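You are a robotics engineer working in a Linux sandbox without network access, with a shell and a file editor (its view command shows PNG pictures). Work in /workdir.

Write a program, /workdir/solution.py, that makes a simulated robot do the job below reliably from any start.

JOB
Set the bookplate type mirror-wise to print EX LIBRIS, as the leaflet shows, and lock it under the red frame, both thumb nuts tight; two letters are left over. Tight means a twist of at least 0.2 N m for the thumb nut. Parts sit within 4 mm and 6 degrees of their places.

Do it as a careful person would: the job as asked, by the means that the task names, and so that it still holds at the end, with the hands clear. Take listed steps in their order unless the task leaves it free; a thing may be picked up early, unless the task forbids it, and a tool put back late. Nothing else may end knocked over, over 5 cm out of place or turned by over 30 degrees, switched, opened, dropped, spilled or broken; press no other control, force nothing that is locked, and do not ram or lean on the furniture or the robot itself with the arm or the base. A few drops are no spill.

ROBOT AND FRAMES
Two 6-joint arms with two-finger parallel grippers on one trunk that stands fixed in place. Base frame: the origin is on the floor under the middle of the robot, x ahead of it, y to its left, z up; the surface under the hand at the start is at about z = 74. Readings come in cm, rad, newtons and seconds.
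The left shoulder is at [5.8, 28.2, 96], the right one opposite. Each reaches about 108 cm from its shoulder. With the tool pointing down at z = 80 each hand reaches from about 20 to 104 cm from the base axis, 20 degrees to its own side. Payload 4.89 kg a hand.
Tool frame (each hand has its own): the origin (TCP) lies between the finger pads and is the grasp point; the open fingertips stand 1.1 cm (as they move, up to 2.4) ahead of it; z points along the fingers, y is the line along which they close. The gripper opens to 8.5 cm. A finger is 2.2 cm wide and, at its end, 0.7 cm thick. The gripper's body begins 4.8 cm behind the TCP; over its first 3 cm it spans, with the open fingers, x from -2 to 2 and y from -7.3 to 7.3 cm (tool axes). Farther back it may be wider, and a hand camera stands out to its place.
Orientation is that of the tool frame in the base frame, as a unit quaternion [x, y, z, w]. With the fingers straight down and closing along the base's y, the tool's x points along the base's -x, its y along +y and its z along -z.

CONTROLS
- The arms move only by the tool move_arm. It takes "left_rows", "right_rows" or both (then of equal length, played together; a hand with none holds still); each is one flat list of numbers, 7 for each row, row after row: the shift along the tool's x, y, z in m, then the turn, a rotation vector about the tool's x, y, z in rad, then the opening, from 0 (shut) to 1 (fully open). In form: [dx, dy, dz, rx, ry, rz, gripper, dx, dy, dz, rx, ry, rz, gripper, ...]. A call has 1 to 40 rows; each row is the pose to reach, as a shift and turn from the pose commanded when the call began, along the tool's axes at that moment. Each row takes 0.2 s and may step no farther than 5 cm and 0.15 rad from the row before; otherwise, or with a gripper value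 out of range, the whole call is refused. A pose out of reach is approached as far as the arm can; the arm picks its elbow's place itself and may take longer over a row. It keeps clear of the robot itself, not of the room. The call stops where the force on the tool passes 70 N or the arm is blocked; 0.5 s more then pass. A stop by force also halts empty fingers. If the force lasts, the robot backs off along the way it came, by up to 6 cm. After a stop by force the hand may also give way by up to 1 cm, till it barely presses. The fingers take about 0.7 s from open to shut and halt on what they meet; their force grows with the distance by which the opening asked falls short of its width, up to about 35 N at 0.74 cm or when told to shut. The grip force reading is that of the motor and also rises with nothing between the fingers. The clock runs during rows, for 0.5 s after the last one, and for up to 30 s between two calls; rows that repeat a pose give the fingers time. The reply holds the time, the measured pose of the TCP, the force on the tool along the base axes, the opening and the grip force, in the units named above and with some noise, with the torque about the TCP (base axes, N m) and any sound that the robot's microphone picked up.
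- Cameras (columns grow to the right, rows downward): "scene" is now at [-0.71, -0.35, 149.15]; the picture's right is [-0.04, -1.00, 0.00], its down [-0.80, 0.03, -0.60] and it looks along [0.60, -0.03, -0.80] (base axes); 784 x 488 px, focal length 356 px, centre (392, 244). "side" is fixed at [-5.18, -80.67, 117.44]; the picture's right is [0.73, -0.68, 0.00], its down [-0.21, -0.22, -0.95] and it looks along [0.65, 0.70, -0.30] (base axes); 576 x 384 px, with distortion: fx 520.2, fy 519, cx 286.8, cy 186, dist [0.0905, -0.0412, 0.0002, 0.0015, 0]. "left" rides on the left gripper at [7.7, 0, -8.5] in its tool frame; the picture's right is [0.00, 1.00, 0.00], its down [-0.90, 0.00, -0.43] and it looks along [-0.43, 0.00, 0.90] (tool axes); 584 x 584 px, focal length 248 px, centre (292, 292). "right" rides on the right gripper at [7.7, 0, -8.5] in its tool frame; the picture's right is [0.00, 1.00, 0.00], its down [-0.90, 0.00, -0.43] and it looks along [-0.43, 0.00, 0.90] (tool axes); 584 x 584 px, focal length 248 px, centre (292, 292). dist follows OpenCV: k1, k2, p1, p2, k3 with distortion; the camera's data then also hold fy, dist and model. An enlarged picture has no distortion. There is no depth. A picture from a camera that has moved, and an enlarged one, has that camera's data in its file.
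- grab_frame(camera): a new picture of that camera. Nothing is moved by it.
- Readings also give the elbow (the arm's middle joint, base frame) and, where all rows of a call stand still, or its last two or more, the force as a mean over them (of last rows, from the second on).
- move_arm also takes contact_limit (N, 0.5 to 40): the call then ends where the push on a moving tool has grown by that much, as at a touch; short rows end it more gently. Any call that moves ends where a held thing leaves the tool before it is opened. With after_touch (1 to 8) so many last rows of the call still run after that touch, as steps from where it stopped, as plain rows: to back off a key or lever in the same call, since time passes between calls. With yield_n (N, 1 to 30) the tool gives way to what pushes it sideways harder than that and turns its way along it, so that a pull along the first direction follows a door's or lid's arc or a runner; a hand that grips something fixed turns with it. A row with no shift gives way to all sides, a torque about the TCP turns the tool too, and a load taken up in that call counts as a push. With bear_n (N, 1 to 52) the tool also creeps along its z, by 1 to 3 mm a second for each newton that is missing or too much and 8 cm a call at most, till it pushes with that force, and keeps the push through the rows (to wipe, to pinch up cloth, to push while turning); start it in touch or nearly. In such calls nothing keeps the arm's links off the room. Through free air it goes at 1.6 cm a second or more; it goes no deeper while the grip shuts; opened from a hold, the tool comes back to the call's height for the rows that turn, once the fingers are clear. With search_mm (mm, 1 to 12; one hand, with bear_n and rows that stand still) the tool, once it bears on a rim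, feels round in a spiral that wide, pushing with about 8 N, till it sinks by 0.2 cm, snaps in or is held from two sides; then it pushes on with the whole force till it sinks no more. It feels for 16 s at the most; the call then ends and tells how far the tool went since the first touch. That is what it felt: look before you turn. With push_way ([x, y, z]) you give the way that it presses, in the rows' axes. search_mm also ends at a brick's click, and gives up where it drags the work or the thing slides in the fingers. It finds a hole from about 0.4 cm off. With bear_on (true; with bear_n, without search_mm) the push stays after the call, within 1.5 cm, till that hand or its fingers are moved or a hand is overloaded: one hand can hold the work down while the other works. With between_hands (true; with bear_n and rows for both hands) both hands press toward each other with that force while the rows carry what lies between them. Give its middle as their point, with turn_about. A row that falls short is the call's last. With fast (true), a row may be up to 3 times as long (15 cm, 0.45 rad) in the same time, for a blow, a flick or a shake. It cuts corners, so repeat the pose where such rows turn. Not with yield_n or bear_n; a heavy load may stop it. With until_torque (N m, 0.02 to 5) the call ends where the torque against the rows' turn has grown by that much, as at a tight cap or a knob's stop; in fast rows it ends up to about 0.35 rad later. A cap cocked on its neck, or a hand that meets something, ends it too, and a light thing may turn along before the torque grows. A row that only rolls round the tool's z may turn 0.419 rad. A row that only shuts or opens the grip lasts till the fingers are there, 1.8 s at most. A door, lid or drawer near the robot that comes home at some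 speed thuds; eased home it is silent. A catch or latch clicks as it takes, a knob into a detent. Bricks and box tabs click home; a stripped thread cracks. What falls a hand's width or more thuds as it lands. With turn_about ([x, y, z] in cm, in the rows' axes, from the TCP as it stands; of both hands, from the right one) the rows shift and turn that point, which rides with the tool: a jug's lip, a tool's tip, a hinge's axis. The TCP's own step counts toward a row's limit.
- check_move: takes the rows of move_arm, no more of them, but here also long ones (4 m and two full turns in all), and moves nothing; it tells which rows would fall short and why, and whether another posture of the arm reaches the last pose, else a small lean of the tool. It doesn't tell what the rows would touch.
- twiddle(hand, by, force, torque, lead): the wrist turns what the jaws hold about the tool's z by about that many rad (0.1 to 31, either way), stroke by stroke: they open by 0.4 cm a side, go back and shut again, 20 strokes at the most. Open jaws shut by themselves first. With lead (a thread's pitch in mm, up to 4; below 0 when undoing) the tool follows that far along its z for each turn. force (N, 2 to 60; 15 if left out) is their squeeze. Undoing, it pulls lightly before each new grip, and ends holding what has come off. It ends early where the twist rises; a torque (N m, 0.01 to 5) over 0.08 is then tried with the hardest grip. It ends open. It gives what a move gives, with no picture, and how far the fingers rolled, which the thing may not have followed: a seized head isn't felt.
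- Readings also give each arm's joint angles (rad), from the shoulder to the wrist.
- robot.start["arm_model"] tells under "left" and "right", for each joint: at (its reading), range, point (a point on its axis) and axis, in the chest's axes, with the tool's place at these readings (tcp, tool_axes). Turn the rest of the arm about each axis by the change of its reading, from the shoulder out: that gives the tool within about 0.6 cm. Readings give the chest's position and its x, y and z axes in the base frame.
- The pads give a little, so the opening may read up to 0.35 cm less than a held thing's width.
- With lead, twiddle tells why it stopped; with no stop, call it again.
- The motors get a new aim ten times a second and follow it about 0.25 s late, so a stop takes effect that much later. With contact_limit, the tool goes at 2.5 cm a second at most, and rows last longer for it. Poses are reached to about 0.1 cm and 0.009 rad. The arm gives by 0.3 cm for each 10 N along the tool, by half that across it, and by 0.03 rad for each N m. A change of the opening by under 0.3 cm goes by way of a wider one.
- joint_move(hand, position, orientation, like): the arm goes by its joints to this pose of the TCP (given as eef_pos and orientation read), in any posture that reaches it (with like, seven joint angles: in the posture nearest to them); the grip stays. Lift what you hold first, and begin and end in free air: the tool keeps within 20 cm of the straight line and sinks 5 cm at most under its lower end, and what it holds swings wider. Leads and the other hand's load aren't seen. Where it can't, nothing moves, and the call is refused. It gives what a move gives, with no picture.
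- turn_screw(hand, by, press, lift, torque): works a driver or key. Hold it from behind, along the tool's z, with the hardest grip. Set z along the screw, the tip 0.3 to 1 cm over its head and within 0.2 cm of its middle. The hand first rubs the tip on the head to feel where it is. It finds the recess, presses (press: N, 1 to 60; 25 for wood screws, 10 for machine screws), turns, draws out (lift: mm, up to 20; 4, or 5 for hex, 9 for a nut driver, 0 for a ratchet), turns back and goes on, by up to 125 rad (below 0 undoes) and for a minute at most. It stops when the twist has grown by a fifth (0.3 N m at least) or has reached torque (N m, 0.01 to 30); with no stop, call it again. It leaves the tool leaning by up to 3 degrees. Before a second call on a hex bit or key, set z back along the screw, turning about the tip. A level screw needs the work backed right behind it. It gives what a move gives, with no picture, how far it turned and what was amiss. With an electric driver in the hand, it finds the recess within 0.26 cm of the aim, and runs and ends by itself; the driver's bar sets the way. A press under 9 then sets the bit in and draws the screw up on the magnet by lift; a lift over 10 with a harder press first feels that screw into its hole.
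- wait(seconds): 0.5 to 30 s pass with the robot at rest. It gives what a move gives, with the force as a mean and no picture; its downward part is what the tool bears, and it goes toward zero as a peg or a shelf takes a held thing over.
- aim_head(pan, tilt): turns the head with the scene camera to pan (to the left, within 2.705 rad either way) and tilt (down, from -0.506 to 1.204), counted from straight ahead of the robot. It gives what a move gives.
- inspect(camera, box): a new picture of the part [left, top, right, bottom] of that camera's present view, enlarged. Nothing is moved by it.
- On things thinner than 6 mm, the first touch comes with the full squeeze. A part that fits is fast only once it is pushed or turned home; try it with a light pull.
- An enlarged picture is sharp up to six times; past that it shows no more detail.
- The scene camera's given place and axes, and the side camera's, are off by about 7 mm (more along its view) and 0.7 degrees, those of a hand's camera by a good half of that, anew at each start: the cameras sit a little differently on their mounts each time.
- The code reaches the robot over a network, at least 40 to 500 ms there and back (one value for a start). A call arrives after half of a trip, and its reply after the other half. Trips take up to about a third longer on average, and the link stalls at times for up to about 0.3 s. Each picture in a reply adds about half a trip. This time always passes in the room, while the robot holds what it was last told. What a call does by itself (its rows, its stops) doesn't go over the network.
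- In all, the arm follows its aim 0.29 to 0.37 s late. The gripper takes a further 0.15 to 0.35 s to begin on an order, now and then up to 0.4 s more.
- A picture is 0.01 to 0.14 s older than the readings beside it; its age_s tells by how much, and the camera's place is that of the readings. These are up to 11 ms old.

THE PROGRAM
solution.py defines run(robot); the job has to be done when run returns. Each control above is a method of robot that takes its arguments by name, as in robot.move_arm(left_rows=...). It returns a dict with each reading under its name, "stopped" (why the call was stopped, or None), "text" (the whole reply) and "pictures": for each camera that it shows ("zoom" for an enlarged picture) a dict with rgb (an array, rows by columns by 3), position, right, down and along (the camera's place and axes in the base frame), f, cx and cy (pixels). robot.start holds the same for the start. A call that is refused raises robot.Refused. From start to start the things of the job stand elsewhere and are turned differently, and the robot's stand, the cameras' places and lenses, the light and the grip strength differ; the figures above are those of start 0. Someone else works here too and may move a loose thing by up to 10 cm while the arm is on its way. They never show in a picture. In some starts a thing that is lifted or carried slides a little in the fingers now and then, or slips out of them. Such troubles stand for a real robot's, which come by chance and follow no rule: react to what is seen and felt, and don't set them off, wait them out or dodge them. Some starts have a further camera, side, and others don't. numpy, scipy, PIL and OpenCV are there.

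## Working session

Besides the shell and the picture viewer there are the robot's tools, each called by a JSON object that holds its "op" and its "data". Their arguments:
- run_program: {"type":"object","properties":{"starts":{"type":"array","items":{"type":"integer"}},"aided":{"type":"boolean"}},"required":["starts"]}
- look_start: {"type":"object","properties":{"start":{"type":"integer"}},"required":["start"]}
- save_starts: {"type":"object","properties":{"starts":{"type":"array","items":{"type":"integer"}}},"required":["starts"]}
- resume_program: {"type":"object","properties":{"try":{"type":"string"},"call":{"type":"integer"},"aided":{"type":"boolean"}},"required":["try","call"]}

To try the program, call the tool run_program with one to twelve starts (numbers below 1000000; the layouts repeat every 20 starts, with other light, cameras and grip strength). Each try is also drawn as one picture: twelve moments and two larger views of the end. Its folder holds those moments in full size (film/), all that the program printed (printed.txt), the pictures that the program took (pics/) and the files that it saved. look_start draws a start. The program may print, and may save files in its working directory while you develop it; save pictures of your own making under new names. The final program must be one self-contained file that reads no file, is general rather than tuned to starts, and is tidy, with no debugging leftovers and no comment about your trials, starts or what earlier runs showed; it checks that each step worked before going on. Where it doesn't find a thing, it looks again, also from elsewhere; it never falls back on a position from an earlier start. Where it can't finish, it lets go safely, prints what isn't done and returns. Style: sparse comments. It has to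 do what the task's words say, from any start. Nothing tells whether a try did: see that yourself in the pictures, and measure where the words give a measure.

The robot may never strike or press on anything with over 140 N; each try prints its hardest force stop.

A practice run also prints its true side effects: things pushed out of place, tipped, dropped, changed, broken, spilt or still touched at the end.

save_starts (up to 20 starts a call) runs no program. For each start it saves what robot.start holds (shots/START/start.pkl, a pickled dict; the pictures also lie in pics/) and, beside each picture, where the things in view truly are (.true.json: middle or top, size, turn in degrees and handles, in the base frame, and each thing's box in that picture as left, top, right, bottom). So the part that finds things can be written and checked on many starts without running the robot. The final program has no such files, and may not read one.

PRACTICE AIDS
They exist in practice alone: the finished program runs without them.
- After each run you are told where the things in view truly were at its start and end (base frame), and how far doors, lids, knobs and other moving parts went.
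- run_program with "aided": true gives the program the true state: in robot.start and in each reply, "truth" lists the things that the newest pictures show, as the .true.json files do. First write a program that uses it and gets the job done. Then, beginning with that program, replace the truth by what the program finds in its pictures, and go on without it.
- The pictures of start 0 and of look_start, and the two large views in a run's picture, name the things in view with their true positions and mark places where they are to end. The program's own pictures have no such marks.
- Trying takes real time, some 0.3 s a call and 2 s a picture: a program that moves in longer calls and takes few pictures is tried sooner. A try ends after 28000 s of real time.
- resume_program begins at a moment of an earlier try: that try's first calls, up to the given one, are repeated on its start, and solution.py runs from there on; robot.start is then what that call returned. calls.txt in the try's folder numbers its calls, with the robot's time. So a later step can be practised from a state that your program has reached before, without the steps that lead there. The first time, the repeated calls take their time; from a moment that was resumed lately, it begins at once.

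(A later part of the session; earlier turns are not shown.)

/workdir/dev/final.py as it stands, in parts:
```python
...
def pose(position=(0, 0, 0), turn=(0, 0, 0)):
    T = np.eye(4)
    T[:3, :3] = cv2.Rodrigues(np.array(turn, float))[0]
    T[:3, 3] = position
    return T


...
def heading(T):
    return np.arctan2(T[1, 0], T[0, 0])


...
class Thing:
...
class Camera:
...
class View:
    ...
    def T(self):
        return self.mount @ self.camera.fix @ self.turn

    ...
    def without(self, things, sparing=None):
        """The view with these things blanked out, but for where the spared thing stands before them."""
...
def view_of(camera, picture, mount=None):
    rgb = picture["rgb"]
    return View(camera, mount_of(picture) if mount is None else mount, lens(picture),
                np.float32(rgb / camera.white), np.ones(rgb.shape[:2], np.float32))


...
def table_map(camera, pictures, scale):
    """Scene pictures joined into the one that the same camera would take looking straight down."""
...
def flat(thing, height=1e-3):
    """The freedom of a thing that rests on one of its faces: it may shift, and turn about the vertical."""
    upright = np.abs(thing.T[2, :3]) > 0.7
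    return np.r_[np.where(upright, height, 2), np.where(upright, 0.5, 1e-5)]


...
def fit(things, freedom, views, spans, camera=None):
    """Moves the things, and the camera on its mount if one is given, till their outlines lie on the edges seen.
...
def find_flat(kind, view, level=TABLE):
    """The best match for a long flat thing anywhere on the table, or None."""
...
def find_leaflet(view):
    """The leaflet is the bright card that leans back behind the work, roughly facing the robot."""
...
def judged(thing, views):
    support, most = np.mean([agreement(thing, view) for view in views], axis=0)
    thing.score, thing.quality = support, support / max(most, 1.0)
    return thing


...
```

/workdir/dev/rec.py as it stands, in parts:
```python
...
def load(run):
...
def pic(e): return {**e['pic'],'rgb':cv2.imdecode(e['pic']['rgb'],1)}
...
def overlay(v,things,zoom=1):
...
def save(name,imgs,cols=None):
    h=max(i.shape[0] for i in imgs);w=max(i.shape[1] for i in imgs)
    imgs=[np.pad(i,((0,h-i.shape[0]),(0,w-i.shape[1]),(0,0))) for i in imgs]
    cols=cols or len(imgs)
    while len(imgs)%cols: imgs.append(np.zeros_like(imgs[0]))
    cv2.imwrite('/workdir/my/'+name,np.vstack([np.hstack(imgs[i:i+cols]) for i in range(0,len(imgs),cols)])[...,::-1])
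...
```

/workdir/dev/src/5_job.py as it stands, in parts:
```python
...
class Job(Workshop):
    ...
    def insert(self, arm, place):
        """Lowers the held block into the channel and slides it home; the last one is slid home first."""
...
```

{"op": "run_program", "data": {"starts": [100,101,102,103,104,105,106,107,108,109,110,111], "aided": false}}

```text
start 100: the program ran to its end; ended at 1512 s after 559 calls; force stops 0; side effects: none; picture: runs/017_start100/film.png
truly, at the start (base frame, cm): type bed middle [51.5, -9.8, 76.6], turned -178.0 degrees; letter e block middle [72.5, 18.7, 75.4], turned 99.0 degrees; letter x block middle [46.9, 27.7, 75.4], turned -7.0 degrees; star block middle [52.0, 15.4, 75.4], turned 14.0 degrees; letter l block middle [52.1, 4.4, 75.4], turned 6.0 degrees; letter i block middle [68.1, -9.3, 75.4], turned -115.0 degrees; letter b block middle [72.0, 22.9, 75.4], turned 59.0 degrees; letter r block middle [67.0, 0.2, 75.4], turned 5.0 degrees; letter i block middle [52.4, 23.7, 74.6], turned 146.0 degrees; letter s block middle [61.5, 6.9, 76.2], turned -131.0 degrees; locking frame middle [65.3, -41.4, 76.3], turned -87.0 degrees; thumb nut middle [51.6, -33.7, 74.7], turned -151.0 degrees; thumb nut middle [58.8, -31.2, 75.5], turned 45.0 degrees; letter f block middle [58.0, 19.3, 76.2], turned -90.0 degrees; letter p block middle [65.0, 21.6, 76.2], turned -90.0 degrees; type board middle [61.5, 17.0, 74.5], turned -90.0 degrees
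truly, at the end (base frame, cm): type bed middle [51.4, -9.9, 76.6], turned -178.0 degrees; letter e block middle [44.7, -10.0, 76.8], turned -178.0 degrees; letter x block middle [46.6, -10.0, 76.8], turned 2.0 degrees; star block middle [48.4, -9.9, 76.8], turned 2.0 degrees; letter l block middle [49.9, -9.9, 76.8], turned -178.0 degrees; letter i block middle [51.3, -9.9, 76.8], turned 2.0 degrees; letter b block middle [52.9, -9.8, 76.8], turned -178.0 degrees; letter r block middle [54.8, -9.8, 76.8], turned -178.0 degrees; letter i block middle [56.4, -9.7, 76.8], turned -179.0 degrees; letter s block middle [57.9, -9.7, 76.8], turned -178.0 degrees; locking frame middle [51.4, -9.8, 77.6], turned 2.0 degrees; thumb nut middle [61.3, -9.6, 78.7], turned 70.0 degrees; thumb nut middle [41.5, -10.1, 78.7], turned 57.0 degrees
Looking again: a part is not where it was
Looking again: a thumb nut is not on its stud
The forme is set and locked.
t 1511.4 real 1795

start 101: the program ran to its end; ended at 1333 s after 510 calls; force stops 0; side effects: none; picture: runs/017_start101/film.png
truly, at the start (base frame, cm): type bed middle [72.4, -2.3, 76.6], turned -63.0 degrees; letter e block middle [80.9, 31.3, 75.4], turned -61.0 degrees; letter x block middle [61.1, -8.9, 75.4], turned 93.0 degrees; star block middle [79.9, 18.3, 75.4], turned -164.0 degrees; letter l block middle [63.8, 10.9, 74.8], turned -8.0 degrees; letter i block middle [86.4, 41.7, 75.4], turned -179.0 degrees; letter b block middle [52.2, 46.9, 75.4], turned 36.0 degrees; letter r block middle [77.7, 43.4, 75.0], turned 89.0 degrees; letter i block middle [50.4, 33.6, 75.4], turned -172.0 degrees; letter s block middle [84.1, 22.7, 75.4], turned 179.0 degrees; locking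 frame middle [76.2, -33.9, 76.3], turned -89.0 degrees; thumb nut middle [61.2, -26.0, 74.7], turned 126.0 degrees; thumb nut middle [51.2, -26.0, 74.7], turned -96.0 degrees; letter f block middle [68.0, 29.3, 76.2], turned -90.0 degrees; letter p block middle [75.0, 31.6, 76.2], turned -90.0 degrees; frame rest middle [73.2, -34.0, 75.0], turned -89.0 degrees
truly, at the end (base frame, cm): type bed middle [72.3, -2.3, 76.6], turned -63.0 degrees; letter e block middle [75.4, -8.3, 76.8], turned -63.0 degrees; letter x block middle [74.5, -6.6, 76.8], turned 117.0 degrees; star block middle [73.7, -5.0, 76.8], turned -63.0 degrees; letter l block middle [73.0, -3.6, 76.8], turned -63.0 degrees; letter i block middle [70.0, 2.2, 76.8], turned 117.0 degrees; letter b block middle [71.6, -1.0, 76.8], turned -63.0 degrees; letter r block middle [70.7, 0.7, 76.8], turned -63.0 degrees; letter i block middle [72.3, -2.4, 76.8], turned 117.0 degrees; letter s block middle [69.3, 3.5, 76.8], turned 117.0 degrees; locking frame middle [72.3, -2.3, 77.6], turned -63.0 degrees; thumb nut middle [76.8, -11.1, 78.7], turned 123.0 degrees; thumb nut middle [67.8, 6.5, 78.7], turned -117.0 degrees
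Looking again: a part slipped out of the fingers
Looking again: a part slipped out of the fingers
Looking again: the right arm did not get to its place
The forme is set and locked.
t 1333.0 real 1538

start 102: the program ran to its end; ended at 1137 s after 408 calls; force stops 0; side effects: none; picture: runs/017_start102/film.png
truly, at the start (base frame, cm): type bed middle [53.4, -14.4, 76.6], turned -116.0 degrees; letter e block middle [66.7, -3.1, 75.4], turned -118.0 degrees; letter x block middle [69.9, -9.0, 75.4], turned -60.0 degrees; star block middle [73.6, 37.7, 75.4], turned 110.0 degrees; letter l block middle [70.8, -13.6, 75.4], turned -4.0 degrees; letter i block middle [52.0, 14.4, 75.4], turned -64.0 degrees; letter b block middle [55.0, 33.4, 75.4], turned -93.0 degrees; letter r block middle [54.6, 20.0, 75.4], turned -24.0 degrees; letter i block middle [52.7, 0.8, 75.4], turned -6.0 degrees; letter s block middle [57.2, 6.6, 75.4], turned 119.0 degrees; locking frame middle [69.5, -41.0, 76.3], turned -90.0 degrees; thumb nut middle [46.0, -44.2, 74.7], turned 89.0 degrees; thumb nut middle [84.5, -35.2, 74.7], turned 109.0 degrees; frame rest middle [66.5, -41.0, 75.0], turned -90.0 degrees; letter f block middle [64.2, 18.0, 76.2], turned -88.0 degrees; letter p block middle [71.1, 20.5, 76.2], turned -88.0 degrees
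truly, at the end (base frame, cm): type bed middle [53.3, -14.4, 76.6], turned -115.0 degrees; letter e block middle [50.4, -20.4, 76.8], turned -115.0 degrees; letter x block middle [51.2, -18.7, 76.8], turned -115.0 degrees; star block middle [52.0, -17.1, 76.8], turned 65.0 degrees; letter l block middle [52.7, -15.7, 76.8], turned -115.0 degrees; letter i block middle [55.5, -9.8, 76.8], turned -115.0 degrees; letter b block middle [54.0, -13.0, 76.8], turned -115.0 degrees; letter r block middle [54.8, -11.3, 76.8], turned -115.0 degrees; letter i block middle [53.3, -14.4, 76.8], turned -115.0 degrees; letter s block middle [56.1, -8.5, 76.8], turned 65.0 degrees; locking frame middle [53.3, -14.3, 77.6], turned 64.0 degrees; thumb nut middle [49.0, -23.3, 78.7], turned 89.0 degrees; thumb nut middle [57.6, -5.4, 78.7], turned 117.0 degrees
The forme is set and locked.
t 1137.1 real 1329

start 103: the program ran to its end; ended at 597 s after 285 calls; force stops 0; side effects: none; picture: runs/017_start103/film.png
truly, at the start (base frame, cm): type bed middle [53.9, -5.1, 76.6], turned -90.0 degrees; letter e block middle [53.0, 16.9, 75.4], turned -18.0 degrees; letter x block middle [80.1, 31.8, 75.4], turned -19.0 degrees; star block middle [48.2, 11.8, 75.4], turned 5.0 degrees; letter l block middle [53.1, 39.3, 74.8], turned -180.0 degrees; letter i block middle [63.1, 8.5, 75.4], turned 54.0 degrees; letter b block middle [70.3, 8.1, 75.4], turned 64.0 degrees; letter r block middle [60.2, 10.7, 75.0], turned 36.0 degrees; letter i block middle [73.0, 30.4, 75.4], turned -128.0 degrees; letter s block middle [54.0, 10.2, 75.4], turned 103.0 degrees; locking frame middle [66.6, -31.9, 76.3], turned -87.0 degrees; thumb nut middle [51.2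, -43.8, 74.7], turned 95.0 degrees; thumb nut middle [62.8, -5.1, 74.7], turned 2.0 degrees; letter p block middle [65.0, 31.6, 76.2], turned -90.0 degrees; letter f block middle [58.0, 29.3, 76.2], turned -90.0 degrees; type board middle [61.5, 27.0, 74.5], turned -90.0 degrees
truly, at the end (base frame, cm): type bed middle [53.9, -5.1, 76.6], turned -90.0 degrees; letter e block middle [53.0, 16.9, 75.4], turned -18.0 degrees; letter x block middle [80.1, 31.8, 75.4], turned -19.0 degrees; star block middle [48.2, 11.8, 75.4], turned 5.0 degrees; letter l block middle [53.1, 39.3, 74.8], turned -180.0 degrees; letter i block middle [63.1, 8.5, 75.4], turned 54.0 degrees; letter b block middle [70.3, 8.1, 75.4], turned 64.0 degrees; letter r block middle [60.2, 10.7, 75.0], turned 36.0 degrees; letter i block middle [73.0, 30.4, 75.4], turned -128.0 degrees; letter s block middle [54.0, 10.2, 75.4], turned 103.0 degrees; locking frame middle [66.6, -31.9, 76.3], turned -87.0 degrees; thumb nut middle [51.2, -43.8, 74.7], turned 95.0 degrees; thumb nut middle [62.8, -5.1, 74.7], turned 2.0 degrees
Looking again: the left camera could not be calibrated on the bed
Looking again: the left camera could not be calibrated on the bed
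Looking again: the left camera could not be calibrated on the bed
Looking again: the left camera could not be calibrated on the bed
Looking again: the left camera could not be calibrated on the bed
Looking again: the left camera could not be calibrated on the bed
Looking again: the left camera could not be calibrated on the bed
Looking again: the left camera could not be calibrated on the bed
Looking again: the left camera could not be calibrated on the bed
Looking again: the left camera could not be calibrated on the bed
Looking again: the left camera could not be calibrated on the bed
Looking again: the left camera could not be calibrated on the bed
Looking again: the left camera could not be calibrated on the bed
Not done: letters EX*LIBRIS are not set; the frame is not on; 2 thumb nut(s) not tight
t 597.2 real 722

start 104: the program ran to its end; ended at 1463 s after 608 calls; force stops 0; side effects: none; picture: runs/017_start104/film.png
truly, at the start (base frame, cm): type bed middle [62.4, -9.0, 76.6], turned -102.0 degrees; letter e block middle [70.7, 19.8, 75.4], turned -42.0 degrees; letter x block middle [75.3, 20.2, 75.4], turned -5.0 degrees; star block middle [36.4, 35.2, 75.4], turned -119.0 degrees; letter l block middle [54.1, 41.8, 75.4], turned 72.0 degrees; letter i block middle [73.6, 29.5, 75.4], turned 87.0 degrees; letter b block middle [47.0, 26.9, 75.4], turned 3.0 degrees; letter r block middle [51.8, 20.6, 75.4], turned 62.0 degrees; letter i block middle [53.0, 5.7, 75.4], turned 147.0 degrees; letter s block middle [41.2, 7.6, 75.4], turned -43.0 degrees; locking frame middle [64.5, -36.0, 76.3], turned -90.0 degrees; thumb nut middle [49.0, -14.6, 74.7], turned -6.0 degrees; thumb nut middle [52.7, -49.1, 75.3], turned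 -53.0 degrees; letter f block middle [58.0, 24.3, 76.2], turned -90.0 degrees; letter p block middle [65.0, 26.6, 76.2], turned -90.0 degrees; type board middle [61.5, 22.0, 74.5], turned -90.0 degrees
truly, at the end (base frame, cm): type bed middle [62.3, -8.9, 76.6], turned -102.0 degrees; letter e block middle [60.9, -15.5, 76.8], turned -102.0 degrees; letter x block middle [61.3, -13.7, 76.8], turned -102.0 degrees; star block middle [61.7, -11.9, 76.8], turned 78.0 degrees; letter l block middle [62.0, -10.4, 76.8], turned -102.0 degrees; letter i block middle [63.4, -4.0, 76.8], turned -102.0 degrees; letter b block middle [62.6, -7.5, 76.8], turned -102.0 degrees; letter r block middle [63.1, -5.6, 76.8], turned -102.0 degrees; letter i block middle [62.3, -9.0, 76.8], turned 78.0 degrees; letter s block middle [63.7, -2.6, 76.8], turned -102.0 degrees; locking frame middle [62.3, -9.0, 77.6], turned 78.0 degrees; thumb nut middle [60.2, -18.6, 78.7], turned 58.0 degrees; thumb nut middle [64.4, 0.7, 78.7], turned -121.0 degrees
Looking again: a part is not where it was
Looking again: a part slipped out of the fingers
Looking again: a part slipped out of the fingers
Looking again: a part slipped out of the fingers
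The forme is set and locked.
t 1462.8 real 1752

start 105: the program ran to its end; ended at 1135 s after 463 calls; force stops 0; side effects: none; picture: runs/017_start105/film.png
truly, at the start (base frame, cm): type bed middle [57.0, -3.1, 76.6], turned -16.0 degrees; letter e block middle [49.5, 41.2, 75.4], turned -11.0 degrees; letter x block middle [47.3, 13.9, 75.4], turned 33.0 degrees; star block middle [70.6, 15.4, 75.3], turned 99.0 degrees; letter l block middle [74.8, 31.1, 75.4], turned -38.0 degrees; letter i block middle [47.7, 7.7, 75.4], turned -62.0 degrees; letter b block middle [61.6, 45.1, 75.4], turned 60.0 degrees; letter r block middle [47.9, 35.2, 75.4], turned -148.0 degrees; letter i block middle [54.6, 5.0, 74.6], turned -103.0 degrees; letter s block middle [65.8, -14.7, 75.4], turned -31.0 degrees; locking frame middle [65.4, -37.1, 76.3], turned -87.0 degrees; thumb nut middle [58.6, -16.0, 74.7], turned -113.0 degrees; thumb nut middle [51.6, -34.7, 74.7], turned 49.0 degrees; letter f block middle [58.0, 24.3, 76.2], turned -90.0 degrees; type board middle [61.5, 22.0, 74.5], turned -90.0 degrees; letter p block middle [65.0, 26.6, 76.2], turned -90.0 degrees
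truly, at the end (base frame, cm): type bed middle [57.0, -3.1, 76.6], turned -16.0 degrees; letter e block middle [63.5, -5.0, 76.8], turned -16.0 degrees; letter x block middle [61.6, -4.4, 76.8], turned -16.0 degrees; star block middle [59.9, -4.0, 76.8], turned 164.0 degrees; letter l block middle [58.4, -3.5, 76.8], turned -16.0 degrees; letter i block middle [57.1, -3.2, 76.8], turned -16.0 degrees; letter b block middle [55.6, -2.7, 76.8], turned -16.0 degrees; letter r block middle [53.7, -2.2, 76.8], turned -16.0 degrees; letter i block middle [52.2, -1.8, 76.8], turned -16.0 degrees; letter s block middle [50.7, -1.4, 76.8], turned -16.0 degrees; locking frame middle [57.0, -3.2, 77.6], turned -16.0 degrees; thumb nut middle [66.5, -5.8, 78.7], turned -146.0 degrees; thumb nut middle [47.5, -0.5, 78.7], turned 77.0 degrees
Looking again: a part is not where it was
The forme is set and locked.
t 1135.1 real 1334

start 106: the program ran to its end; ended at 1333 s after 507 calls; force stops 0; side effects: none; picture: runs/017_start106/film.png
truly, at the start (base frame, cm): type bed middle [59.6, -8.6, 76.6], turned 153.0 degrees; letter e block middle [58.1, 18.6, 75.4], turned -179.0 degrees; letter x block middle [77.0, 11.1, 75.0], turned 19.0 degrees; star block middle [64.2, 36.1, 75.4], turned -45.0 degrees; letter l block middle [77.3, 31.4, 75.4], turned 86.0 degrees; letter i block middle [67.3, 29.7, 76.2], turned -17.0 degrees; letter b block middle [58.0, 24.4, 75.4], turned 106.0 degrees; letter r block middle [69.1, 38.0, 75.4], turned 14.0 degrees; letter i block middle [56.9, 4.4, 75.4], turned 91.0 degrees; letter s block middle [60.0, -24.6, 75.4], turned 162.0 degrees; locking frame middle [70.9, -41.4, 76.3], turned -96.0 degrees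; thumb nut middle [53.3, -41.9, 74.7], turned -119.0 degrees; thumb nut middle [57.2, -33.2, 74.7], turned -142.0 degrees; letter f block middle [63.7, 19.3, 76.2], turned -88.0 degrees; type board middle [67.3, 17.2, 74.5], turned -88.0 degrees; frame rest middle [67.9, -41.1, 75.0], turned -96.0 degrees
truly, at the end (base frame, cm): type bed middle [59.5, -8.7, 76.6], turned 153.0 degrees; letter e block middle [65.5, -11.7, 76.8], turned -27.0 degrees; letter x block middle [63.8, -10.8, 76.8], turned -27.0 degrees; star block middle [62.2, -10.0, 76.8], turned -27.0 degrees; letter l block middle [60.8, -9.3, 76.8], turned -27.0 degrees; letter i block middle [55.0, -6.4, 76.8], turned -27.0 degrees; letter b block middle [58.2, -8.0, 76.8], turned -27.0 degrees; letter r block middle [56.4, -7.1, 76.8], turned -27.0 degrees; letter i block middle [59.6, -8.7, 76.8], turned 153.0 degrees; letter s block middle [53.7, -5.7, 76.8], turned 153.0 degrees; locking frame middle [59.5, -8.6, 77.6], turned -27.0 degrees; thumb nut middle [50.7, -4.2, 78.7], turned -99.0 degrees; thumb nut middle [68.4, -13.1, 78.7], turned -172.0 degrees
Looking again: a part slipped out of the fingers
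Looking again: a part slipped out of the fingers
The forme is set and locked.
t 1333.1 real 1570

start 107: the program ran to its end; ended at 1607 s after 690 calls; force stops 0; side effects: none; picture: runs/017_start107/film.png
truly, at the start (base frame, cm): type bed middle [73.4, -10.0, 76.6], turned -164.0 degrees; letter e block middle [73.7, 9.2, 75.4], turned -87.0 degrees; letter x block middle [68.6, 37.3, 75.4], turned -17.0 degrees; star block middle [60.3, 19.6, 75.4], turned 38.0 degrees; letter l block middle [66.8, 42.9, 75.4], turned 102.0 degrees; letter i block middle [76.8, 36.5, 76.2], turned -92.0 degrees; letter b block middle [59.9, 31.3, 75.4], turned 157.0 degrees; letter r block middle [89.7, 30.2, 75.4], turned -2.0 degrees; letter i block middle [87.6, 34.9, 75.4], turned -96.0 degrees; letter s block middle [78.4, 1.7, 75.4], turned 84.0 degrees; locking frame middle [77.4, -31.5, 76.3], turned -87.0 degrees; thumb nut middle [64.3, 4.5, 74.7], turned 162.0 degrees; thumb nut middle [69.1, -40.8, 75.5], turned 141.0 degrees; frame rest middle [74.4, -31.7, 75.0], turned -87.0 degrees; letter f block middle [73.0, 29.3, 76.2], turned -90.0 degrees; type board middle [76.5, 27.0, 74.5], turned -90.0 degrees
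truly, at the end (base frame, cm): type bed middle [73.4, -10.0, 76.6], turned -164.0 degrees; letter e block middle [66.9, -11.8, 76.8], turned -164.0 degrees; letter x block middle [68.8, -11.2, 76.8], turned 16.0 degrees; star block middle [70.5, -10.8, 76.8], turned 16.0 degrees; letter l block middle [72.0, -10.4, 76.8], turned -164.0 degrees; letter i block middle [78.3, -8.6, 76.8], turned 16.0 degrees; letter b block middle [74.8, -9.6, 76.8], turned -164.0 degrees; letter r block middle [76.7, -9.0, 76.8], turned -164.0 degrees; letter i block middle [73.4, -10.0, 76.8], turned -164.0 degrees; letter s block middle [79.7, -8.2, 76.8], turned -164.0 degrees; locking frame middle [74.7, -21.0, 77.2], turned -47.0 degrees; thumb nut middle [64.3, 4.5, 74.7], turned 162.0 degrees; thumb nut middle [69.1, -40.8, 75.5], turned 141.0 degrees
Looking again: a part slipped out of the fingers
Looking again: a part slipped out of the fingers
Looking again: a part slipped out of the fingers
Looking again: letter 1 of the line is not in its place
Looking again: a part is not where it was
Looking again: the fingers met something on their way down
Looking again: a part is not where it was
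Looking again: a part is not where it was
Looking again: there is no way to grip a part
Looking again: there is no way to grip a part
Looking again: a part is not where it was
Looking again: a part is not where it was
Looking again: a part is not where it was
Not done: letters EX*LIBRIS are not set; the frame is not on; 2 thumb nut(s) not tight
t 1606.6 real 1903

start 108: the program ran to its end; ended at 1228 s after 451 calls; force stops 0; side effects: none; picture: runs/017_start108/film.png
truly, at the start (base frame, cm): type bed middle [52.7, 10.4, 76.6], turned 178.0 degrees; letter e block middle [77.9, 39.1, 75.4], turned -15.0 degrees; letter x block middle [53.8, 54.0, 75.4], turned -45.0 degrees; star block middle [78.8, 48.6, 75.4], turned 6.0 degrees; letter l block middle [73.9, 18.5, 75.4], turned -76.0 degrees; letter i block middle [68.4, 15.6, 75.4], turned -99.0 degrees; letter b block middle [55.7, 48.1, 75.4], turned 149.0 degrees; letter r block middle [74.6, 31.6, 75.4], turned -176.0 degrees; letter i block middle [73.8, 21.9, 75.8], turned 39.0 degrees; letter s block middle [71.9, 7.9, 75.4], turned 96.0 degrees; locking frame middle [66.8, -20.6, 76.3], turned -77.0 degrees; thumb nut middle [57.6, -0.7, 74.7], turned -132.0 degrees; thumb nut middle [80.3, -17.4, 74.7], turned 23.0 degrees; frame rest middle [63.9, -21.3, 75.0], turned -77.0 degrees; letter f block middle [63.0, 39.3, 76.2], turned -90.0 degrees; letter p block middle [70.0, 41.6, 76.2], turned -90.0 degrees
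truly, at the end (base frame, cm): type bed middle [52.7, 10.4, 76.6], turned 178.0 degrees; letter e block middle [59.4, 10.1, 76.8], turned -2.0 degrees; letter x block middle [57.5, 10.2, 76.8], turned -2.0 degrees; star block middle [55.7, 10.2, 76.8], turned -2.0 degrees; letter l block middle [54.1, 10.3, 76.8], turned -2.0 degrees; letter i block middle [52.7, 10.3, 76.8], turned -2.0 degrees; letter b block middle [51.2, 10.4, 76.8], turned -2.0 degrees; letter r block middle [49.2, 10.5, 76.8], turned -2.0 degrees; letter i block middle [47.6, 10.5, 76.8], turned -2.0 degrees; letter s block middle [46.1, 10.6, 76.8], turned 178.0 degrees; locking frame middle [52.6, 10.3, 77.6], turned -2.0 degrees; thumb nut middle [62.6, 10.0, 78.7], turned -154.0 degrees; thumb nut middle [42.8, 10.7, 78.7], turned 41.0 degrees; letter f block middle [63.0, 39.3, 76.2], turned -90.0 degrees
Looking again: the fingers met something on their way down
The forme is set and locked.
t 1228.2 real 1498

start 109: the program ran to its end; ended at 1880 s after 735 calls; force stops 0; side effects: none; picture: runs/017_start109/film.png
truly, at the start (base frame, cm): type bed middle [59.5, -12.0, 76.6], turned -126.0 degrees; letter e block middle [52.3, 4.8, 75.4], turned 38.0 degrees; letter x block middle [62.8, 3.4, 75.4], turned -163.0 degrees; star block middle [75.0, 27.9, 76.3], turned -133.0 degrees; letter l block middle [75.4, 37.8, 75.4], turned -135.0 degrees; letter i block middle [82.5, 34.6, 75.4], turned 0.0 degrees; letter b block middle [61.6, 19.4, 75.4], turned -72.0 degrees; letter r block middle [59.7, 31.9, 75.4], turned -134.0 degrees; letter i block middle [82.3, 25.3, 75.4], turned -91.0 degrees; letter s block middle [79.0, -9.0, 75.4], turned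 -57.0 degrees; locking frame middle [73.1, -40.5, 76.3], turned -82.0 degrees; thumb nut middle [73.0, -15.1, 74.7], turned -27.0 degrees; thumb nut middle [47.9, -29.7, 74.7], turned 170.0 degrees; letter f block middle [68.0, 19.3, 76.2], turned -90.0 degrees; frame rest middle [70.2, -40.9, 75.0], turned -82.0 degrees; type board middle [71.5, 17.0, 74.5], turned -90.0 degrees
truly, at the end (base frame, cm): type bed middle [59.5, -12.0, 76.6], turned -126.0 degrees; letter e block middle [55.5, -17.4, 76.8], turned -126.0 degrees; letter x block middle [56.7, -15.9, 76.8], turned 54.0 degrees; star block middle [57.7, -14.4, 76.8], turned 54.0 degrees; letter l block middle [58.6, -13.2, 76.8], turned -126.0 degrees; letter i block middle [62.4, -7.9, 76.8], turned 54.0 degrees; letter b block middle [60.3, -10.8, 76.8], turned -126.0 degrees; letter r block middle [61.5, -9.2, 76.8], turned -126.0 degrees; letter i block middle [59.4, -12.0, 76.8], turned -126.0 degrees; letter s block middle [63.3, -6.7, 76.8], turned 54.0 degrees; locking frame middle [59.5, -12.1, 77.6], turned 54.0 degrees; thumb nut middle [53.7, -20.0, 78.7], turned -43.0 degrees; thumb nut middle [65.3, -4.0, 78.7], turned 160.0 degrees
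Looking again: the block S does not go into the channel
Looking again: letter 8 of the line is not in its place
Looking again: the block S does not go into the channel
Looking again: letter 8 of the line is not in its place
The forme is set and locked.
t 1879.8 real 2106

start 110: the program ran to its end; ended at 1211 s after 419 calls; force stops 0; side effects: none; picture: runs/017_start110/film.png
truly, at the start (base frame, cm): type bed middle [61.9, -15.6, 76.6], turned -102.0 degrees; letter e block middle [42.2, -1.4, 75.4], turned -59.0 degrees; letter x block middle [43.8, 25.8, 75.4], turned -179.0 degrees; star block middle [73.2, 14.4, 75.4], turned -17.0 degrees; letter l block middle [75.5, 20.3, 75.4], turned 75.0 degrees; letter i block middle [82.4, 27.1, 75.4], turned 89.0 degrees; letter b block middle [42.6, 17.2, 75.4], turned 146.0 degrees; letter r block middle [45.7, 38.6, 75.4], turned -93.0 degrees; letter i block middle [49.1, 19.4, 75.4], turned 54.0 degrees; letter s block middle [49.3, -20.9, 75.4], turned 9.0 degrees; locking frame middle [65.9, -43.2, 76.3], turned -85.0 degrees; thumb nut middle [51.0, -33.4, 74.7], turned -35.0 degrees; thumb nut middle [43.8, -12.8, 74.7], turned -61.0 degrees; letter f block middle [58.0, 19.3, 76.2], turned -90.0 degrees; frame rest middle [62.9, -43.5, 75.0], turned -85.0 degrees; letter p block middle [65.0, 21.6, 76.2], turned -90.0 degrees
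truly, at the end (base frame, cm): type bed middle [61.8, -15.6, 76.6], turned -102.0 degrees; letter e block middle [60.3, -22.1, 76.8], turned -102.0 degrees; letter x block middle [60.7, -20.3, 76.8], turned 78.0 degrees; star block middle [61.1, -18.5, 76.8], turned -102.0 degrees; letter l block middle [61.5, -17.0, 76.8], turned -102.0 degrees; letter i block middle [62.8, -10.7, 76.8], turned -102.0 degrees; letter b block middle [62.1, -14.1, 76.8], turned -102.0 degrees; letter r block middle [62.5, -12.2, 76.8], turned -102.0 degrees; letter i block middle [61.8, -15.7, 76.8], turned -102.0 degrees; letter s block middle [63.2, -9.2, 76.8], turned -102.0 degrees; locking frame middle [61.7, -15.6, 77.6], turned 77.0 degrees; thumb nut middle [63.9, -5.9, 78.7], turned -50.0 degrees; thumb nut middle [59.7, -25.2, 78.7], turned -104.0 degrees; frame rest middle [62.9, -43.5, 75.0], turned -85.0 degrees
Looking again: a part is not where it was
The forme is set and locked.
t 1211.3 real 1426

start 111: the program ran to its end; ended at 1097 s after 397 calls; force stops 0; side effects: none; picture: runs/017_start111/film.png
truly, at the start (base frame, cm): type bed middle [59.1, 8.0, 76.6], turned -103.0 degrees; letter e block middle [52.7, 60.2, 75.4], turned 117.0 degrees; letter x block middle [71.6, 42.4, 75.4], turned -172.0 degrees; star block middle [47.5, 17.7, 75.4], turned 105.0 degrees; letter l block middle [66.7, 52.7, 75.8], turned 35.0 degrees; letter i block middle [44.1, 34.7, 75.4], turned -64.0 degrees; letter b block middle [52.0, 30.4, 75.4], turned 23.0 degrees; letter r block middle [73.4, 33.8, 75.4], turned 159.0 degrees; letter i block middle [71.1, 48.4, 75.4], turned -129.0 degrees; letter s block middle [41.0, 25.9, 75.4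], turned -62.0 degrees; locking frame middle [62.4, -25.1, 76.3], turned -95.0 degrees; thumb nut middle [49.2, 3.9, 74.7], turned 144.0 degrees; thumb nut middle [72.5, -24.2, 74.7], turned -170.0 degrees; letter p block middle [65.0, 41.6, 76.2], turned -90.0 degrees; frame rest middle [59.4, -24.8, 75.0], turned -95.0 degrees; letter f block middle [58.0, 39.3, 76.2], turned -90.0 degrees
truly, at the end (base frame, cm): type bed middle [59.0, 8.0, 76.6], turned -104.0 degrees; letter e block middle [57.4, 1.5, 76.8], turned -104.0 degrees; letter x block middle [57.8, 3.4, 76.8], turned 76.0 degrees; star block middle [58.2, 5.1, 76.8], turned 76.0 degrees; letter l block middle [58.6, 6.6, 76.8], turned -104.0 degrees; letter i block middle [58.9, 8.0, 76.8], turned -104.0 degrees; letter b block middle [59.3, 9.5, 76.8], turned -104.0 degrees; letter r block middle [59.8, 11.4, 76.8], turned -104.0 degrees; letter i block middle [60.1, 12.9, 76.8], turned 76.0 degrees; letter s block middle [60.5, 14.4, 76.8], turned 76.0 degrees; locking frame middle [58.9, 8.1, 77.6], turned -104.0 degrees; thumb nut middle [56.7, -1.6, 78.7], turned 98.0 degrees; thumb nut middle [61.3, 17.7, 78.7], turned -151.0 degrees; letter f block middle [58.0, 39.3, 76.2], turned -90.0 degrees; letter p block middle [65.0, 41.6, 76.2], turned -90.0 degrees
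The forme is set and locked.
t 1097.3 real 1349
```

```bash
cd /workdir; cat dev/rec.py; head -12 runs/017_start103/dev.txt | cut -c1-200; head -30 runs/017_start103/calls.txt | cut -c1-160; ls runs/017_start103/pics | head -30
```

```text
import pickle, sys, importlib.util, numpy as np, cv2
from scipy.spatial.transform import Rotation
spec=importlib.util.spec_from_file_location("S","/workdir/dev/final.py"); S=importlib.util.module_from_spec(spec); spec.loader.exec_module(S)
np.set_printoptions(suppress=True,precision=2,linewidth=200)
inv,norm=np.linalg.inv,np.linalg.norm
def load(run):
    start,R=pickle.load(open(f'/workdir/runs/{run}/rec.pkl','rb'))
    out=[];last=start
    for i,(n,k,r) in enumerate(R):
        if 'left_eef_pos' in r: last=r
        for c,p in r['pictures'].items():
            cam=k['camera']
            e=dict(n=i+1,call=n,cam=cam,pic=p,truth=r.get('truth'),t=last.get('t'))
            if cam in('left','right'):
                e['T']=S.pose(last[cam+'_eef_pos'],Rotation.from_quat(last[cam+'_orientation']).as_rotvec()); e['w']=last[cam+'_grip_width']
            out.append(e)
    return start,R,out
def pic(e): return {**e['pic'],'rgb':cv2.imdecode(e['pic']['rgb'],1)}
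def view(e,camera):
    p=pic(e)
    if camera.white is None: camera.white=S.table_colour(p['rgb'])
    return S.hand_view(camera,p,e['T'],e['w'])
def kind_of(x):
    n=x['name']
    if 'letter' in n: return n.split()[1].upper()
    return {'star block':'*','thumb nut':'nut','type bed':'bed','locking frame':'frame','type board':'board','frame rest':'rest'}.get(n)
def thing_of(x):
    k=kind_of(x)
    if k is None or k in('board','rest'): return None
    if x['tilt']>3: return None
    z={'bed':74}.get(k,x['foot_top_z'][0])
    return S.Thing(k,S.pose((*x['centre'][:2],z),(0,0,np.radians(x['yaw']))))
def overlay(v,things,zoom=1):
    img=cv2.resize(np.clip(v.light*170,0,255).astype(np.uint8),None,fx=zoom,fy=zoom,interpolation=cv2.INTER_CUBIC)
    img[cv2.resize(v.seen,None,fx=zoom,fy=zoom)<0.5]//=2
    for t in things:
        sh=t.shape; sight=S.carry(inv(t.T),v.T[:3,3])-sh.points
        keep=(sight*sh.face_a).sum(1)*(sight*sh.face_b).sum(1)<0
        for u in (v.project(sh.points[keep],t.T)+0.5)*zoom-0.5:
            cv2.circle(img,tuple(np.int32(np.round(u*16))),8,(0,255,255),-1,cv2.LINE_AA,4)
    return img
def save(name,imgs,cols=None):
    h=max(i.shape[0] for i in imgs);w=max(i.shape[1] for i in imgs)
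    imgs=[np.pad(i,((0,h-i.shape[0]),(0,w-i.shape[1]),(0,0))) for i in imgs]
    cols=cols or len(imgs)
    while len(imgs)%cols: imgs.append(np.zeros_like(imgs[0]))
    cv2.imwrite('/workdir/my/'+name,np.vstack([np.hstack(imgs[i:i+cols]) for i in range(0,len(imgs),cols)])[...,::-1])
def calibrated(P,arm):
    E=[e for e in P if e['cam']==arm][:6]
    cam=S.Camera(); V=[view(e,cam) for e in E]
    tr={(x['name'],tuple(x['centre'])):x for e in E for x in e['truth']}
    th=[t for t in map(thing_of,tr.values()) if t]
    bed=[t for t in th if t.kind=='bed'][0]; W=[v.without([t for t in th if t is not bed]) for v in V]
    S.fit([bed],[S.flat(bed)],W,(3,2)); S.fit([bed],[S.flat(bed)],W,(1.8,1.4,1,.6,.3,.15,.1),cam)
    return cam,bed
def at(P,n): return [e for e in P if e['n']==n][0]
   0   > survey #0
  50  TROUBLE the left camera could not be calibrated on the bed
  50   > survey #23
  94  TROUBLE the left camera could not be calibrated on the bed
  94   > survey #44
 140  TROUBLE the left camera could not be calibrated on the bed
 140   > survey #66
 186  TROUBLE the left camera could not be calibrated on the bed
 186   > survey #88
 228  TROUBLE the left camera could not be calibrated on the bed
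 228   > survey #109
 274  TROUBLE the left camera could not be calibrated on the bed
1 4.0 s move_arm
2 8.7 s move_arm
3 9.0 s grab_frame
4 9.6 s inspect
5 10.1 s inspect
6 10.7 s inspect
7 11.2 s inspect
8 11.7 s inspect
9 12.2 s inspect
10 17.9 s move_arm
11 23.8 s move_arm
12 25.1 s move_arm
13 25.5 s grab_frame
14 29.2 s move_arm
15 29.5 s grab_frame
16 34.3 s move_arm
17 34.5 s grab_frame
18 39.3 s move_arm
19 39.6 s grab_frame
20 44.3 s move_arm
21 44.6 s grab_frame
22 49.5 s move_arm
23 49.8 s grab_frame
24 55.8 s move_arm
25 57.2 s move_arm
26 57.5 s grab_frame
27 58.0 s inspect
28 58.5 s inspect
29 59.0 s inspect
30 59.5 s inspect
000_left.json
000_left.png
000_right.json
000_right.png
000_scene.json
000_scene.png
000_side.json
000_side.png
004_scene.json
004_scene.png
005_zoom.json
005_zoom.png
006_zoom.json
006_zoom.png
007_zoom.json
007_zoom.png
008_zoom.json
008_zoom.png
009_zoom.json
009_zoom.png
010_zoom.json
010_zoom.png
016_left.json
016_left.png
019_left.json
019_left.png
021_left.json
021_left.png
024_left.json
024_left.png
```

```bash
cd /workdir; awk '/> lay_frame/{f=1} f' runs/017_start107/dev.txt | cut -c1-260 | head -70
```

```text
 640  > lay_frame #325
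 645   exam1 #327 0.94 frame@[ 77.47 -31.01  77.23] tilt1 yaw-87.2 q0.94 
 645   > pick #327 r frame@[ 77.47 -31.01  77.23] tilt1 yaw-87.2 q0.94  
 651    exam2 #331 0.93 frame@[ 77.45 -31.68  76.66] tilt2 yaw-87.3 q0.94 
 657    feel6 short -0.02 [ 0.    0.04 -0.01] F [-0.2, -0.9, 0.4] 
 662    align [0.   0.03 0.01] 0.21
 667   STOP move_arm stopped in row 7 (right hand): the held thing left the tool; the commanded pose is now the measured one
 667  TROUBLE a part slipped out of the fingers
 667   > survey #340
 671  found bed(73,-10,0|0.82) frame(77,-31,0|0.94) board(76,26,0|0.68) rest(74,-31,0|0.67) P(80,31,0|0.86) F(73,29,0|0.89) nut(69,-41,0|0.84) nut(64,4,0|0.92) front 37.5 back 104.3
 671  > review_line #348
 684   check_bed #350 bed[-0.02 -0.02  0.  ][0.   0.   0.01]|0.76
 684   check_line #351 E+0.07-0.00+1|0.80 X+0.07+0.01+0|0.89 *+0.07+0.03+0|0.91 L+0.07+0.02-0|0.88 I+0.06+0.03-0|0.86 B+0.06+0.02-0|0.82 R+0.04+0.02-0|0.83 I+0.04+0.01+0|0.83 S+0.03+0.02+0|0.82
 684  > lay_frame #351
 689   exam1 #353 0.95 frame@[ 77.39 -31.92  77.26] tilt2 yaw-89.0 q0.95 
 689   > pick #353 r frame@[ 77.39 -31.92  77.26] tilt2 yaw-89.0 q0.95  
 695    exam2 #357 0.93 frame@[ 77.35 -31.74  76.66] tilt2 yaw-89.1 q0.94 
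 702    feel6 short -0.05 [-0.    0.14 -0.05] F [-0.1, 0.4, 0.7] 
 706    align [ 0.01  0.02 -0.02] 0.50
 712   STOP move_arm stopped in row 13 (right hand): the held thing left the tool; the commanded pose is now the measured one
 712  TROUBLE a part slipped out of the fingers
 712   > survey #366
 717  found bed(28,-14,0|0.00) frame(75,-20,0|0.70) board(76,26,0|0.68) rest(74,-31,0|0.67) P(80,31,0|0.86) F(73,29,0|0.89) nut(69,-41,0|0.84) nut(64,4,0|0.92) P(69,-11,0|0.93) S(81,-8,0|0.55) P(73,-10,180|0.59) front 37.5 back 104.3
 717  > review_line #374
 740   check_bed #377 bed[-0.19  0.01 -0.  ][0.   0.   1.92]|0.60
 743   check_line #380 E+0.41+0.18-1|-0.54 E+0.00+0.01+0|-0.49
 743  TROUBLE letter 1 of the line is not in its place
 743   > survey #380
 748  found bed(28,-14,0|0.60) frame(75,-20,0|0.70) board(76,26,0|0.68) rest(74,-31,0|0.67) P(80,31,0|0.86) F(73,29,0|0.89) nut(69,-41,0|0.84) nut(64,4,0|0.92) S(81,-8,0|0.55) P(73,-10,180|0.58) P(69,-11,0|0.94) front 37.5 back 104.3
 748  > set_block #388
 748   > search #388 the block E
 779  > set_block #395
 779   > search #395 the block E
 794  > set_block #401
 803   exam1 #404 0.62 X@[ 72.37 -10.37  75.61] tilt76 yaw28.8 q0.62 
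 811   exam2 #406 0.55 B@[ 72.22 -10.32  75.12] tilt90 yaw-115.9 q0.55 
 811  > set_block #406
 820   exam1 #408 0.49 I@[ 68.2  -10.65  77.88] tilt90 yaw-74.4 q0.49 
 829   exam2 #410 0.43 E@[ 68.72 -10.79  75.72] tilt180 yaw-74.8 q0.49 
 829  TROUBLE a part is not where it was
 829   > survey #410
 841  found bed(28,-14,0|0.60) frame(75,-20,0|0.70) board(76,26,0|0.68) rest(74,-31,0|0.67) P(80,31,0|0.86) F(73,29,0|0.89) nut(69,-41,0|0.84) nut(64,4,0|0.92) S(81,-8,0|0.55) P(73,-10,180|0.58) P(69,-11,0|0.94) front 37.5 back 104.3
 841  > set_block #419
 841   > search #419 the block E
 869  > set_block #427
 869   > search #427 the block E
 890  > set_block #436
 890   > search #436 the block E
 924  > set_block #449
 946   exam1 #455 0.71 L@[ 73.18 -10.11  75.81] tilt33 yaw-159.5 q0.71 
 956   exam2 #457 0.70 E@[ 72.58 -10.22  75.69] tilt180 yaw-164.0 q0.70 
 956   > pick #457 l E@[ 72.58 -10.22  75.69] tilt180 yaw-164.0 q0.70  
 968    exam3 #461 0.54 P@[ 72.98 -10.01  75.68] tilt90 yaw-62.6 q0.65 
 981    feel6 short 1.16 [-0.05  0.    1.16] F [-0.3, -0.4, 0.3] stop
 981  TROUBLE the fingers met something on their way down
 981   > survey #465
 989  found bed(28,-14,0|0.60) frame(75,-20,0|0.70) board(76,26,0|0.68) rest(74,-31,0|0.67) P(80,31,0|0.86) F(73,29,0|0.89) nut(69,-41,0|0.84) nut(64,4,0|0.92) S(81,-8,0|0.55) P(74,-10,89|0.54) X(66,-11,0|0.94) front 37.5 back 104.3
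 989  > set_block #474
 989   > search #474 the block E
1014  > set_block #482
1014   > search #482 the block E
1037  > set_block #490
1037   > search #490 the block E
1071  > set_block #503
1095   exam1 #510 0.55 E@[ 66.91 -11.62  75.72] tilt23 yaw110.2 q0.55 
1102   exam2 #512 0.40 P@[ 67.35 -11.5   75.58] tilt96 yaw-75.2 q0.40 
1102  TROUBLE a part is not where it was
1102   > survey #512
1113  found bed(28,-14,0|0.60) frame(75,-20,0|0.69) board(76,26,0|0.68) rest(74,-31,0|0.67) P(80,31,0|0.86) F(73,29,0|0.89) nut(69,-41,0|0.84) nut(64,4,0|0.92) S(81,-8,0|0.55) R(74,-10,89|0.55) P(66,-11,0|0.93) front 37.5 back 104.3
1113  > set_block #521
```

```bash
cd /workdir; grep -n -B32 -A12 -m1 "TROUBLE" runs/017_start109/dev.txt | cut -c1-230
```

```text
116- 588   feel12 short 0.09 [ 0.03 -0.02  0.09] F [0.3, 1.0, 0.3] 
117- 592   feel5 short 0.26 [ 0.15  0.21 -0.01] F [1.8, 3.0, -0.6] stop
118- 597   check_bed #267 bed[ 0.02 -0.01  0.  ][-0. -0.  0.]|0.78
119- 597   check_line #268 X+0.00-0.02+0|0.90 *+0.00-0.01-0|0.93 L+0.00-0.01-0|0.86 I+0.01+0.02-0|0.84 B-0.01-0.03-0|0.81 R+0.01-0.00-0|0.80 I-0.04+0.00+0|0.78
120- 597  > set_block #268
121- 604   exam1 #270 0.90 S@[79.03 -9.   75.44] tilt0 yaw123.2 q0.90 
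122- 604   > pick #270 l S@[79.03 -9.   75.44] tilt0 yaw123.2 q0.90  
123- 610    exam2 #273 0.89 S@[79.04 -8.98 75.45] tilt0 yaw123.0 q0.89 
124- 615    feel6 short -0.04 [-0.1  -0.09 -0.04] F [0.1, 0.5, -0.1] 
125- 621    align [-0.05  0.03  0.05] 0.38
126- 630   hold #282 [-0.02  0.01 -0.03] [ 0.15 -0.13  0.1 ] w 2.59 q0.94 
127- 630   check_bed #283 bed[-0.05  0.02  0.  ][ 0.   -0.    0.01]|0.83
128- 635   feel6 short 0.02 [ 0.04 -0.07  0.02] F [0.6, -0.1, 0.5] 
129- 641   align [-0.04  0.05 -0.02] 0.26
130- 646   feel5 short 0.14 [ 0.14  0.08 -0.05] F [3.0, 2.9, 0.3] 
131- 648   feel12 short 0.49 [ 0.   -0.07  0.49] F [0.4, 5.9, 7.1] 
132- 652   rock [63.57 -6.55 79.23] [2.5, 3.5, 3.5]
133- 658   align [-0.01 -0.05  0.  ] 0.33
134- 661   hold #298 [-0.01 -0.01  0.  ] [0.09 0.   0.06] w 2.59 q0.94 
135- 661   check_bed #299 bed[-0.03  0.01  0.  ][-0.   -0.   -0.01]|0.85
136- 667   feel6 short -0.00 [-0.1   0.06  0.  ] F [0.7, 0.0, -0.3] 
137- 673   align [-0.01  0.02  0.01] 0.35
138- 677   feel5 short 0.10 [ 0.12  0.04 -0.02] F [2.5, 4.0, -0.1] 
139- 680   feel12 short 0.54 [ 0.01 -0.03  0.54] F [-0.1, 6.8, 9.2] 
140- 684   rock [63.59 -6.57 79.26] [-0.6, 6.7, 3.5]
141- 690   align [ 0.02 -0.   -0.02] 0.24
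142- 693   hold #314 [ 0.    0.01 -0.01] [ 0.04 -0.05  0.03] w 2.59 q0.93 
143- 693   check_bed #315 bed[0.02 0.01 0.  ][-0.   -0.   -0.02]|0.79
144- 699   feel6 short 0.90 [-0.01 -0.12  0.9 ] F [-0.3, 0.1, 1.8] stop
145- 702   hold #319 [-0.02  0.   -0.01] [ 0.01  0.09 -0.  ] w 2.59 q0.93 
146- 702   check_bed #320 bed[ 0.05 -0.02  0.  ][-0. -0. -0.]|0.82
147- 708   feel6 short 0.91 [ 0.08 -0.04  0.92] F [1.1, -1.5, 1.6] stop
148: 708  TROUBLE the block S does not go into the channel
149- 708  > put_aside #322 l
150- 714   hold #325 [ 0.02 -0.02  0.01] [0.05 0.13 0.01] w 2.59 q0.95 
151- 718   feel4 short -0.08 [ 0.16  0.04 -0.07] F [0.4, 0.0, -0.7] 
152- 720   feel3 short 0.16 [0.04 0.02 0.16] F [1.4, 0.5, 1.7] stop
153- 724   > survey #329
154- 730  found bed(59,-12,0|0.82) frame(73,-40,0|0.93) board(71,17,0|0.78) rest(70,-41,0|0.72) S(50,2,0|0.95) nut(73,-15,0|0.87) nut(47,-29,0|0.75) X(79,35,90|0.96) I(58,27,89|0.82) L(63,-6,90|0.76) front 32.5 back 99.5
155- 730  > clear_bed #338
156- 754   exam1 #341 0.88 I@[63.23 -6.88 76.21] tilt94 yaw15.9 q0.88 
157- 754   > pick #341 l I@[63.23 -6.88 76.21] tilt94 yaw15.9 q0.88  
158- 765    exam2 #345 0.90 E@[63.27 -6.93 76.3 ] tilt90 yaw160.2 q0.90 
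159- 778    feel6 short 0.02 [ 0.05 -0.18  0.02] F [-0.2, -0.7, -0.2] 
160- 783    align [ 0.01  0.01 -0.02] 0.34
```

```bash
cd /workdir; cat > /tmp/a1.py <<'EOF'
import sys; sys.path.insert(0,'/workdir/dev')
from rec import *
start,R,P=load('017_start103')
sc=S.Camera(); tiles=[pic(e) for e in P if e['cam']=='scene'][:7]
view_=S.table_map(sc,tiles[1:],14); lf=S.find_leaflet(S.view_of(sc,tiles[0])); v=view_.without([lf])
bed=S.find_flat('bed',v); print(bed.T[:3,3],np.degrees(S.heading(bed.T)),bed.quality,bed.score)
tb=S.Thing('bed',S.pose((53.9,-5.1,74),(0,0,-np.pi/2))); S.fit([tb],[S.flat(tb)],[v],(2,1.2,.6,.4)); S.judged(tb,[v]); print(tb.T[:3,3],tb.quality,tb.score)
im=overlay(v,[bed,tb]); ev=np.dstack([np.uint8(np.clip(v.evidence[S.STEEL],-1,1)*127+127)]*3)
save('a103.png',[cv2.resize(i,None,fx=.55,fy=.55,interpolation=cv2.INTER_AREA) for i in (im,ev)],1)
save('b103.png',[pic(e)['rgb'][::2,::2] for e in P if e['cam']=='left'][:6],3)
EOF
python /tmp/a1.py
```

```text
[53.88 -4.11 74.  ] -89.26630698636444 0.7927433 121.597336
[53.88 -4.13 74.  ] 0.7937807 121.70646
```

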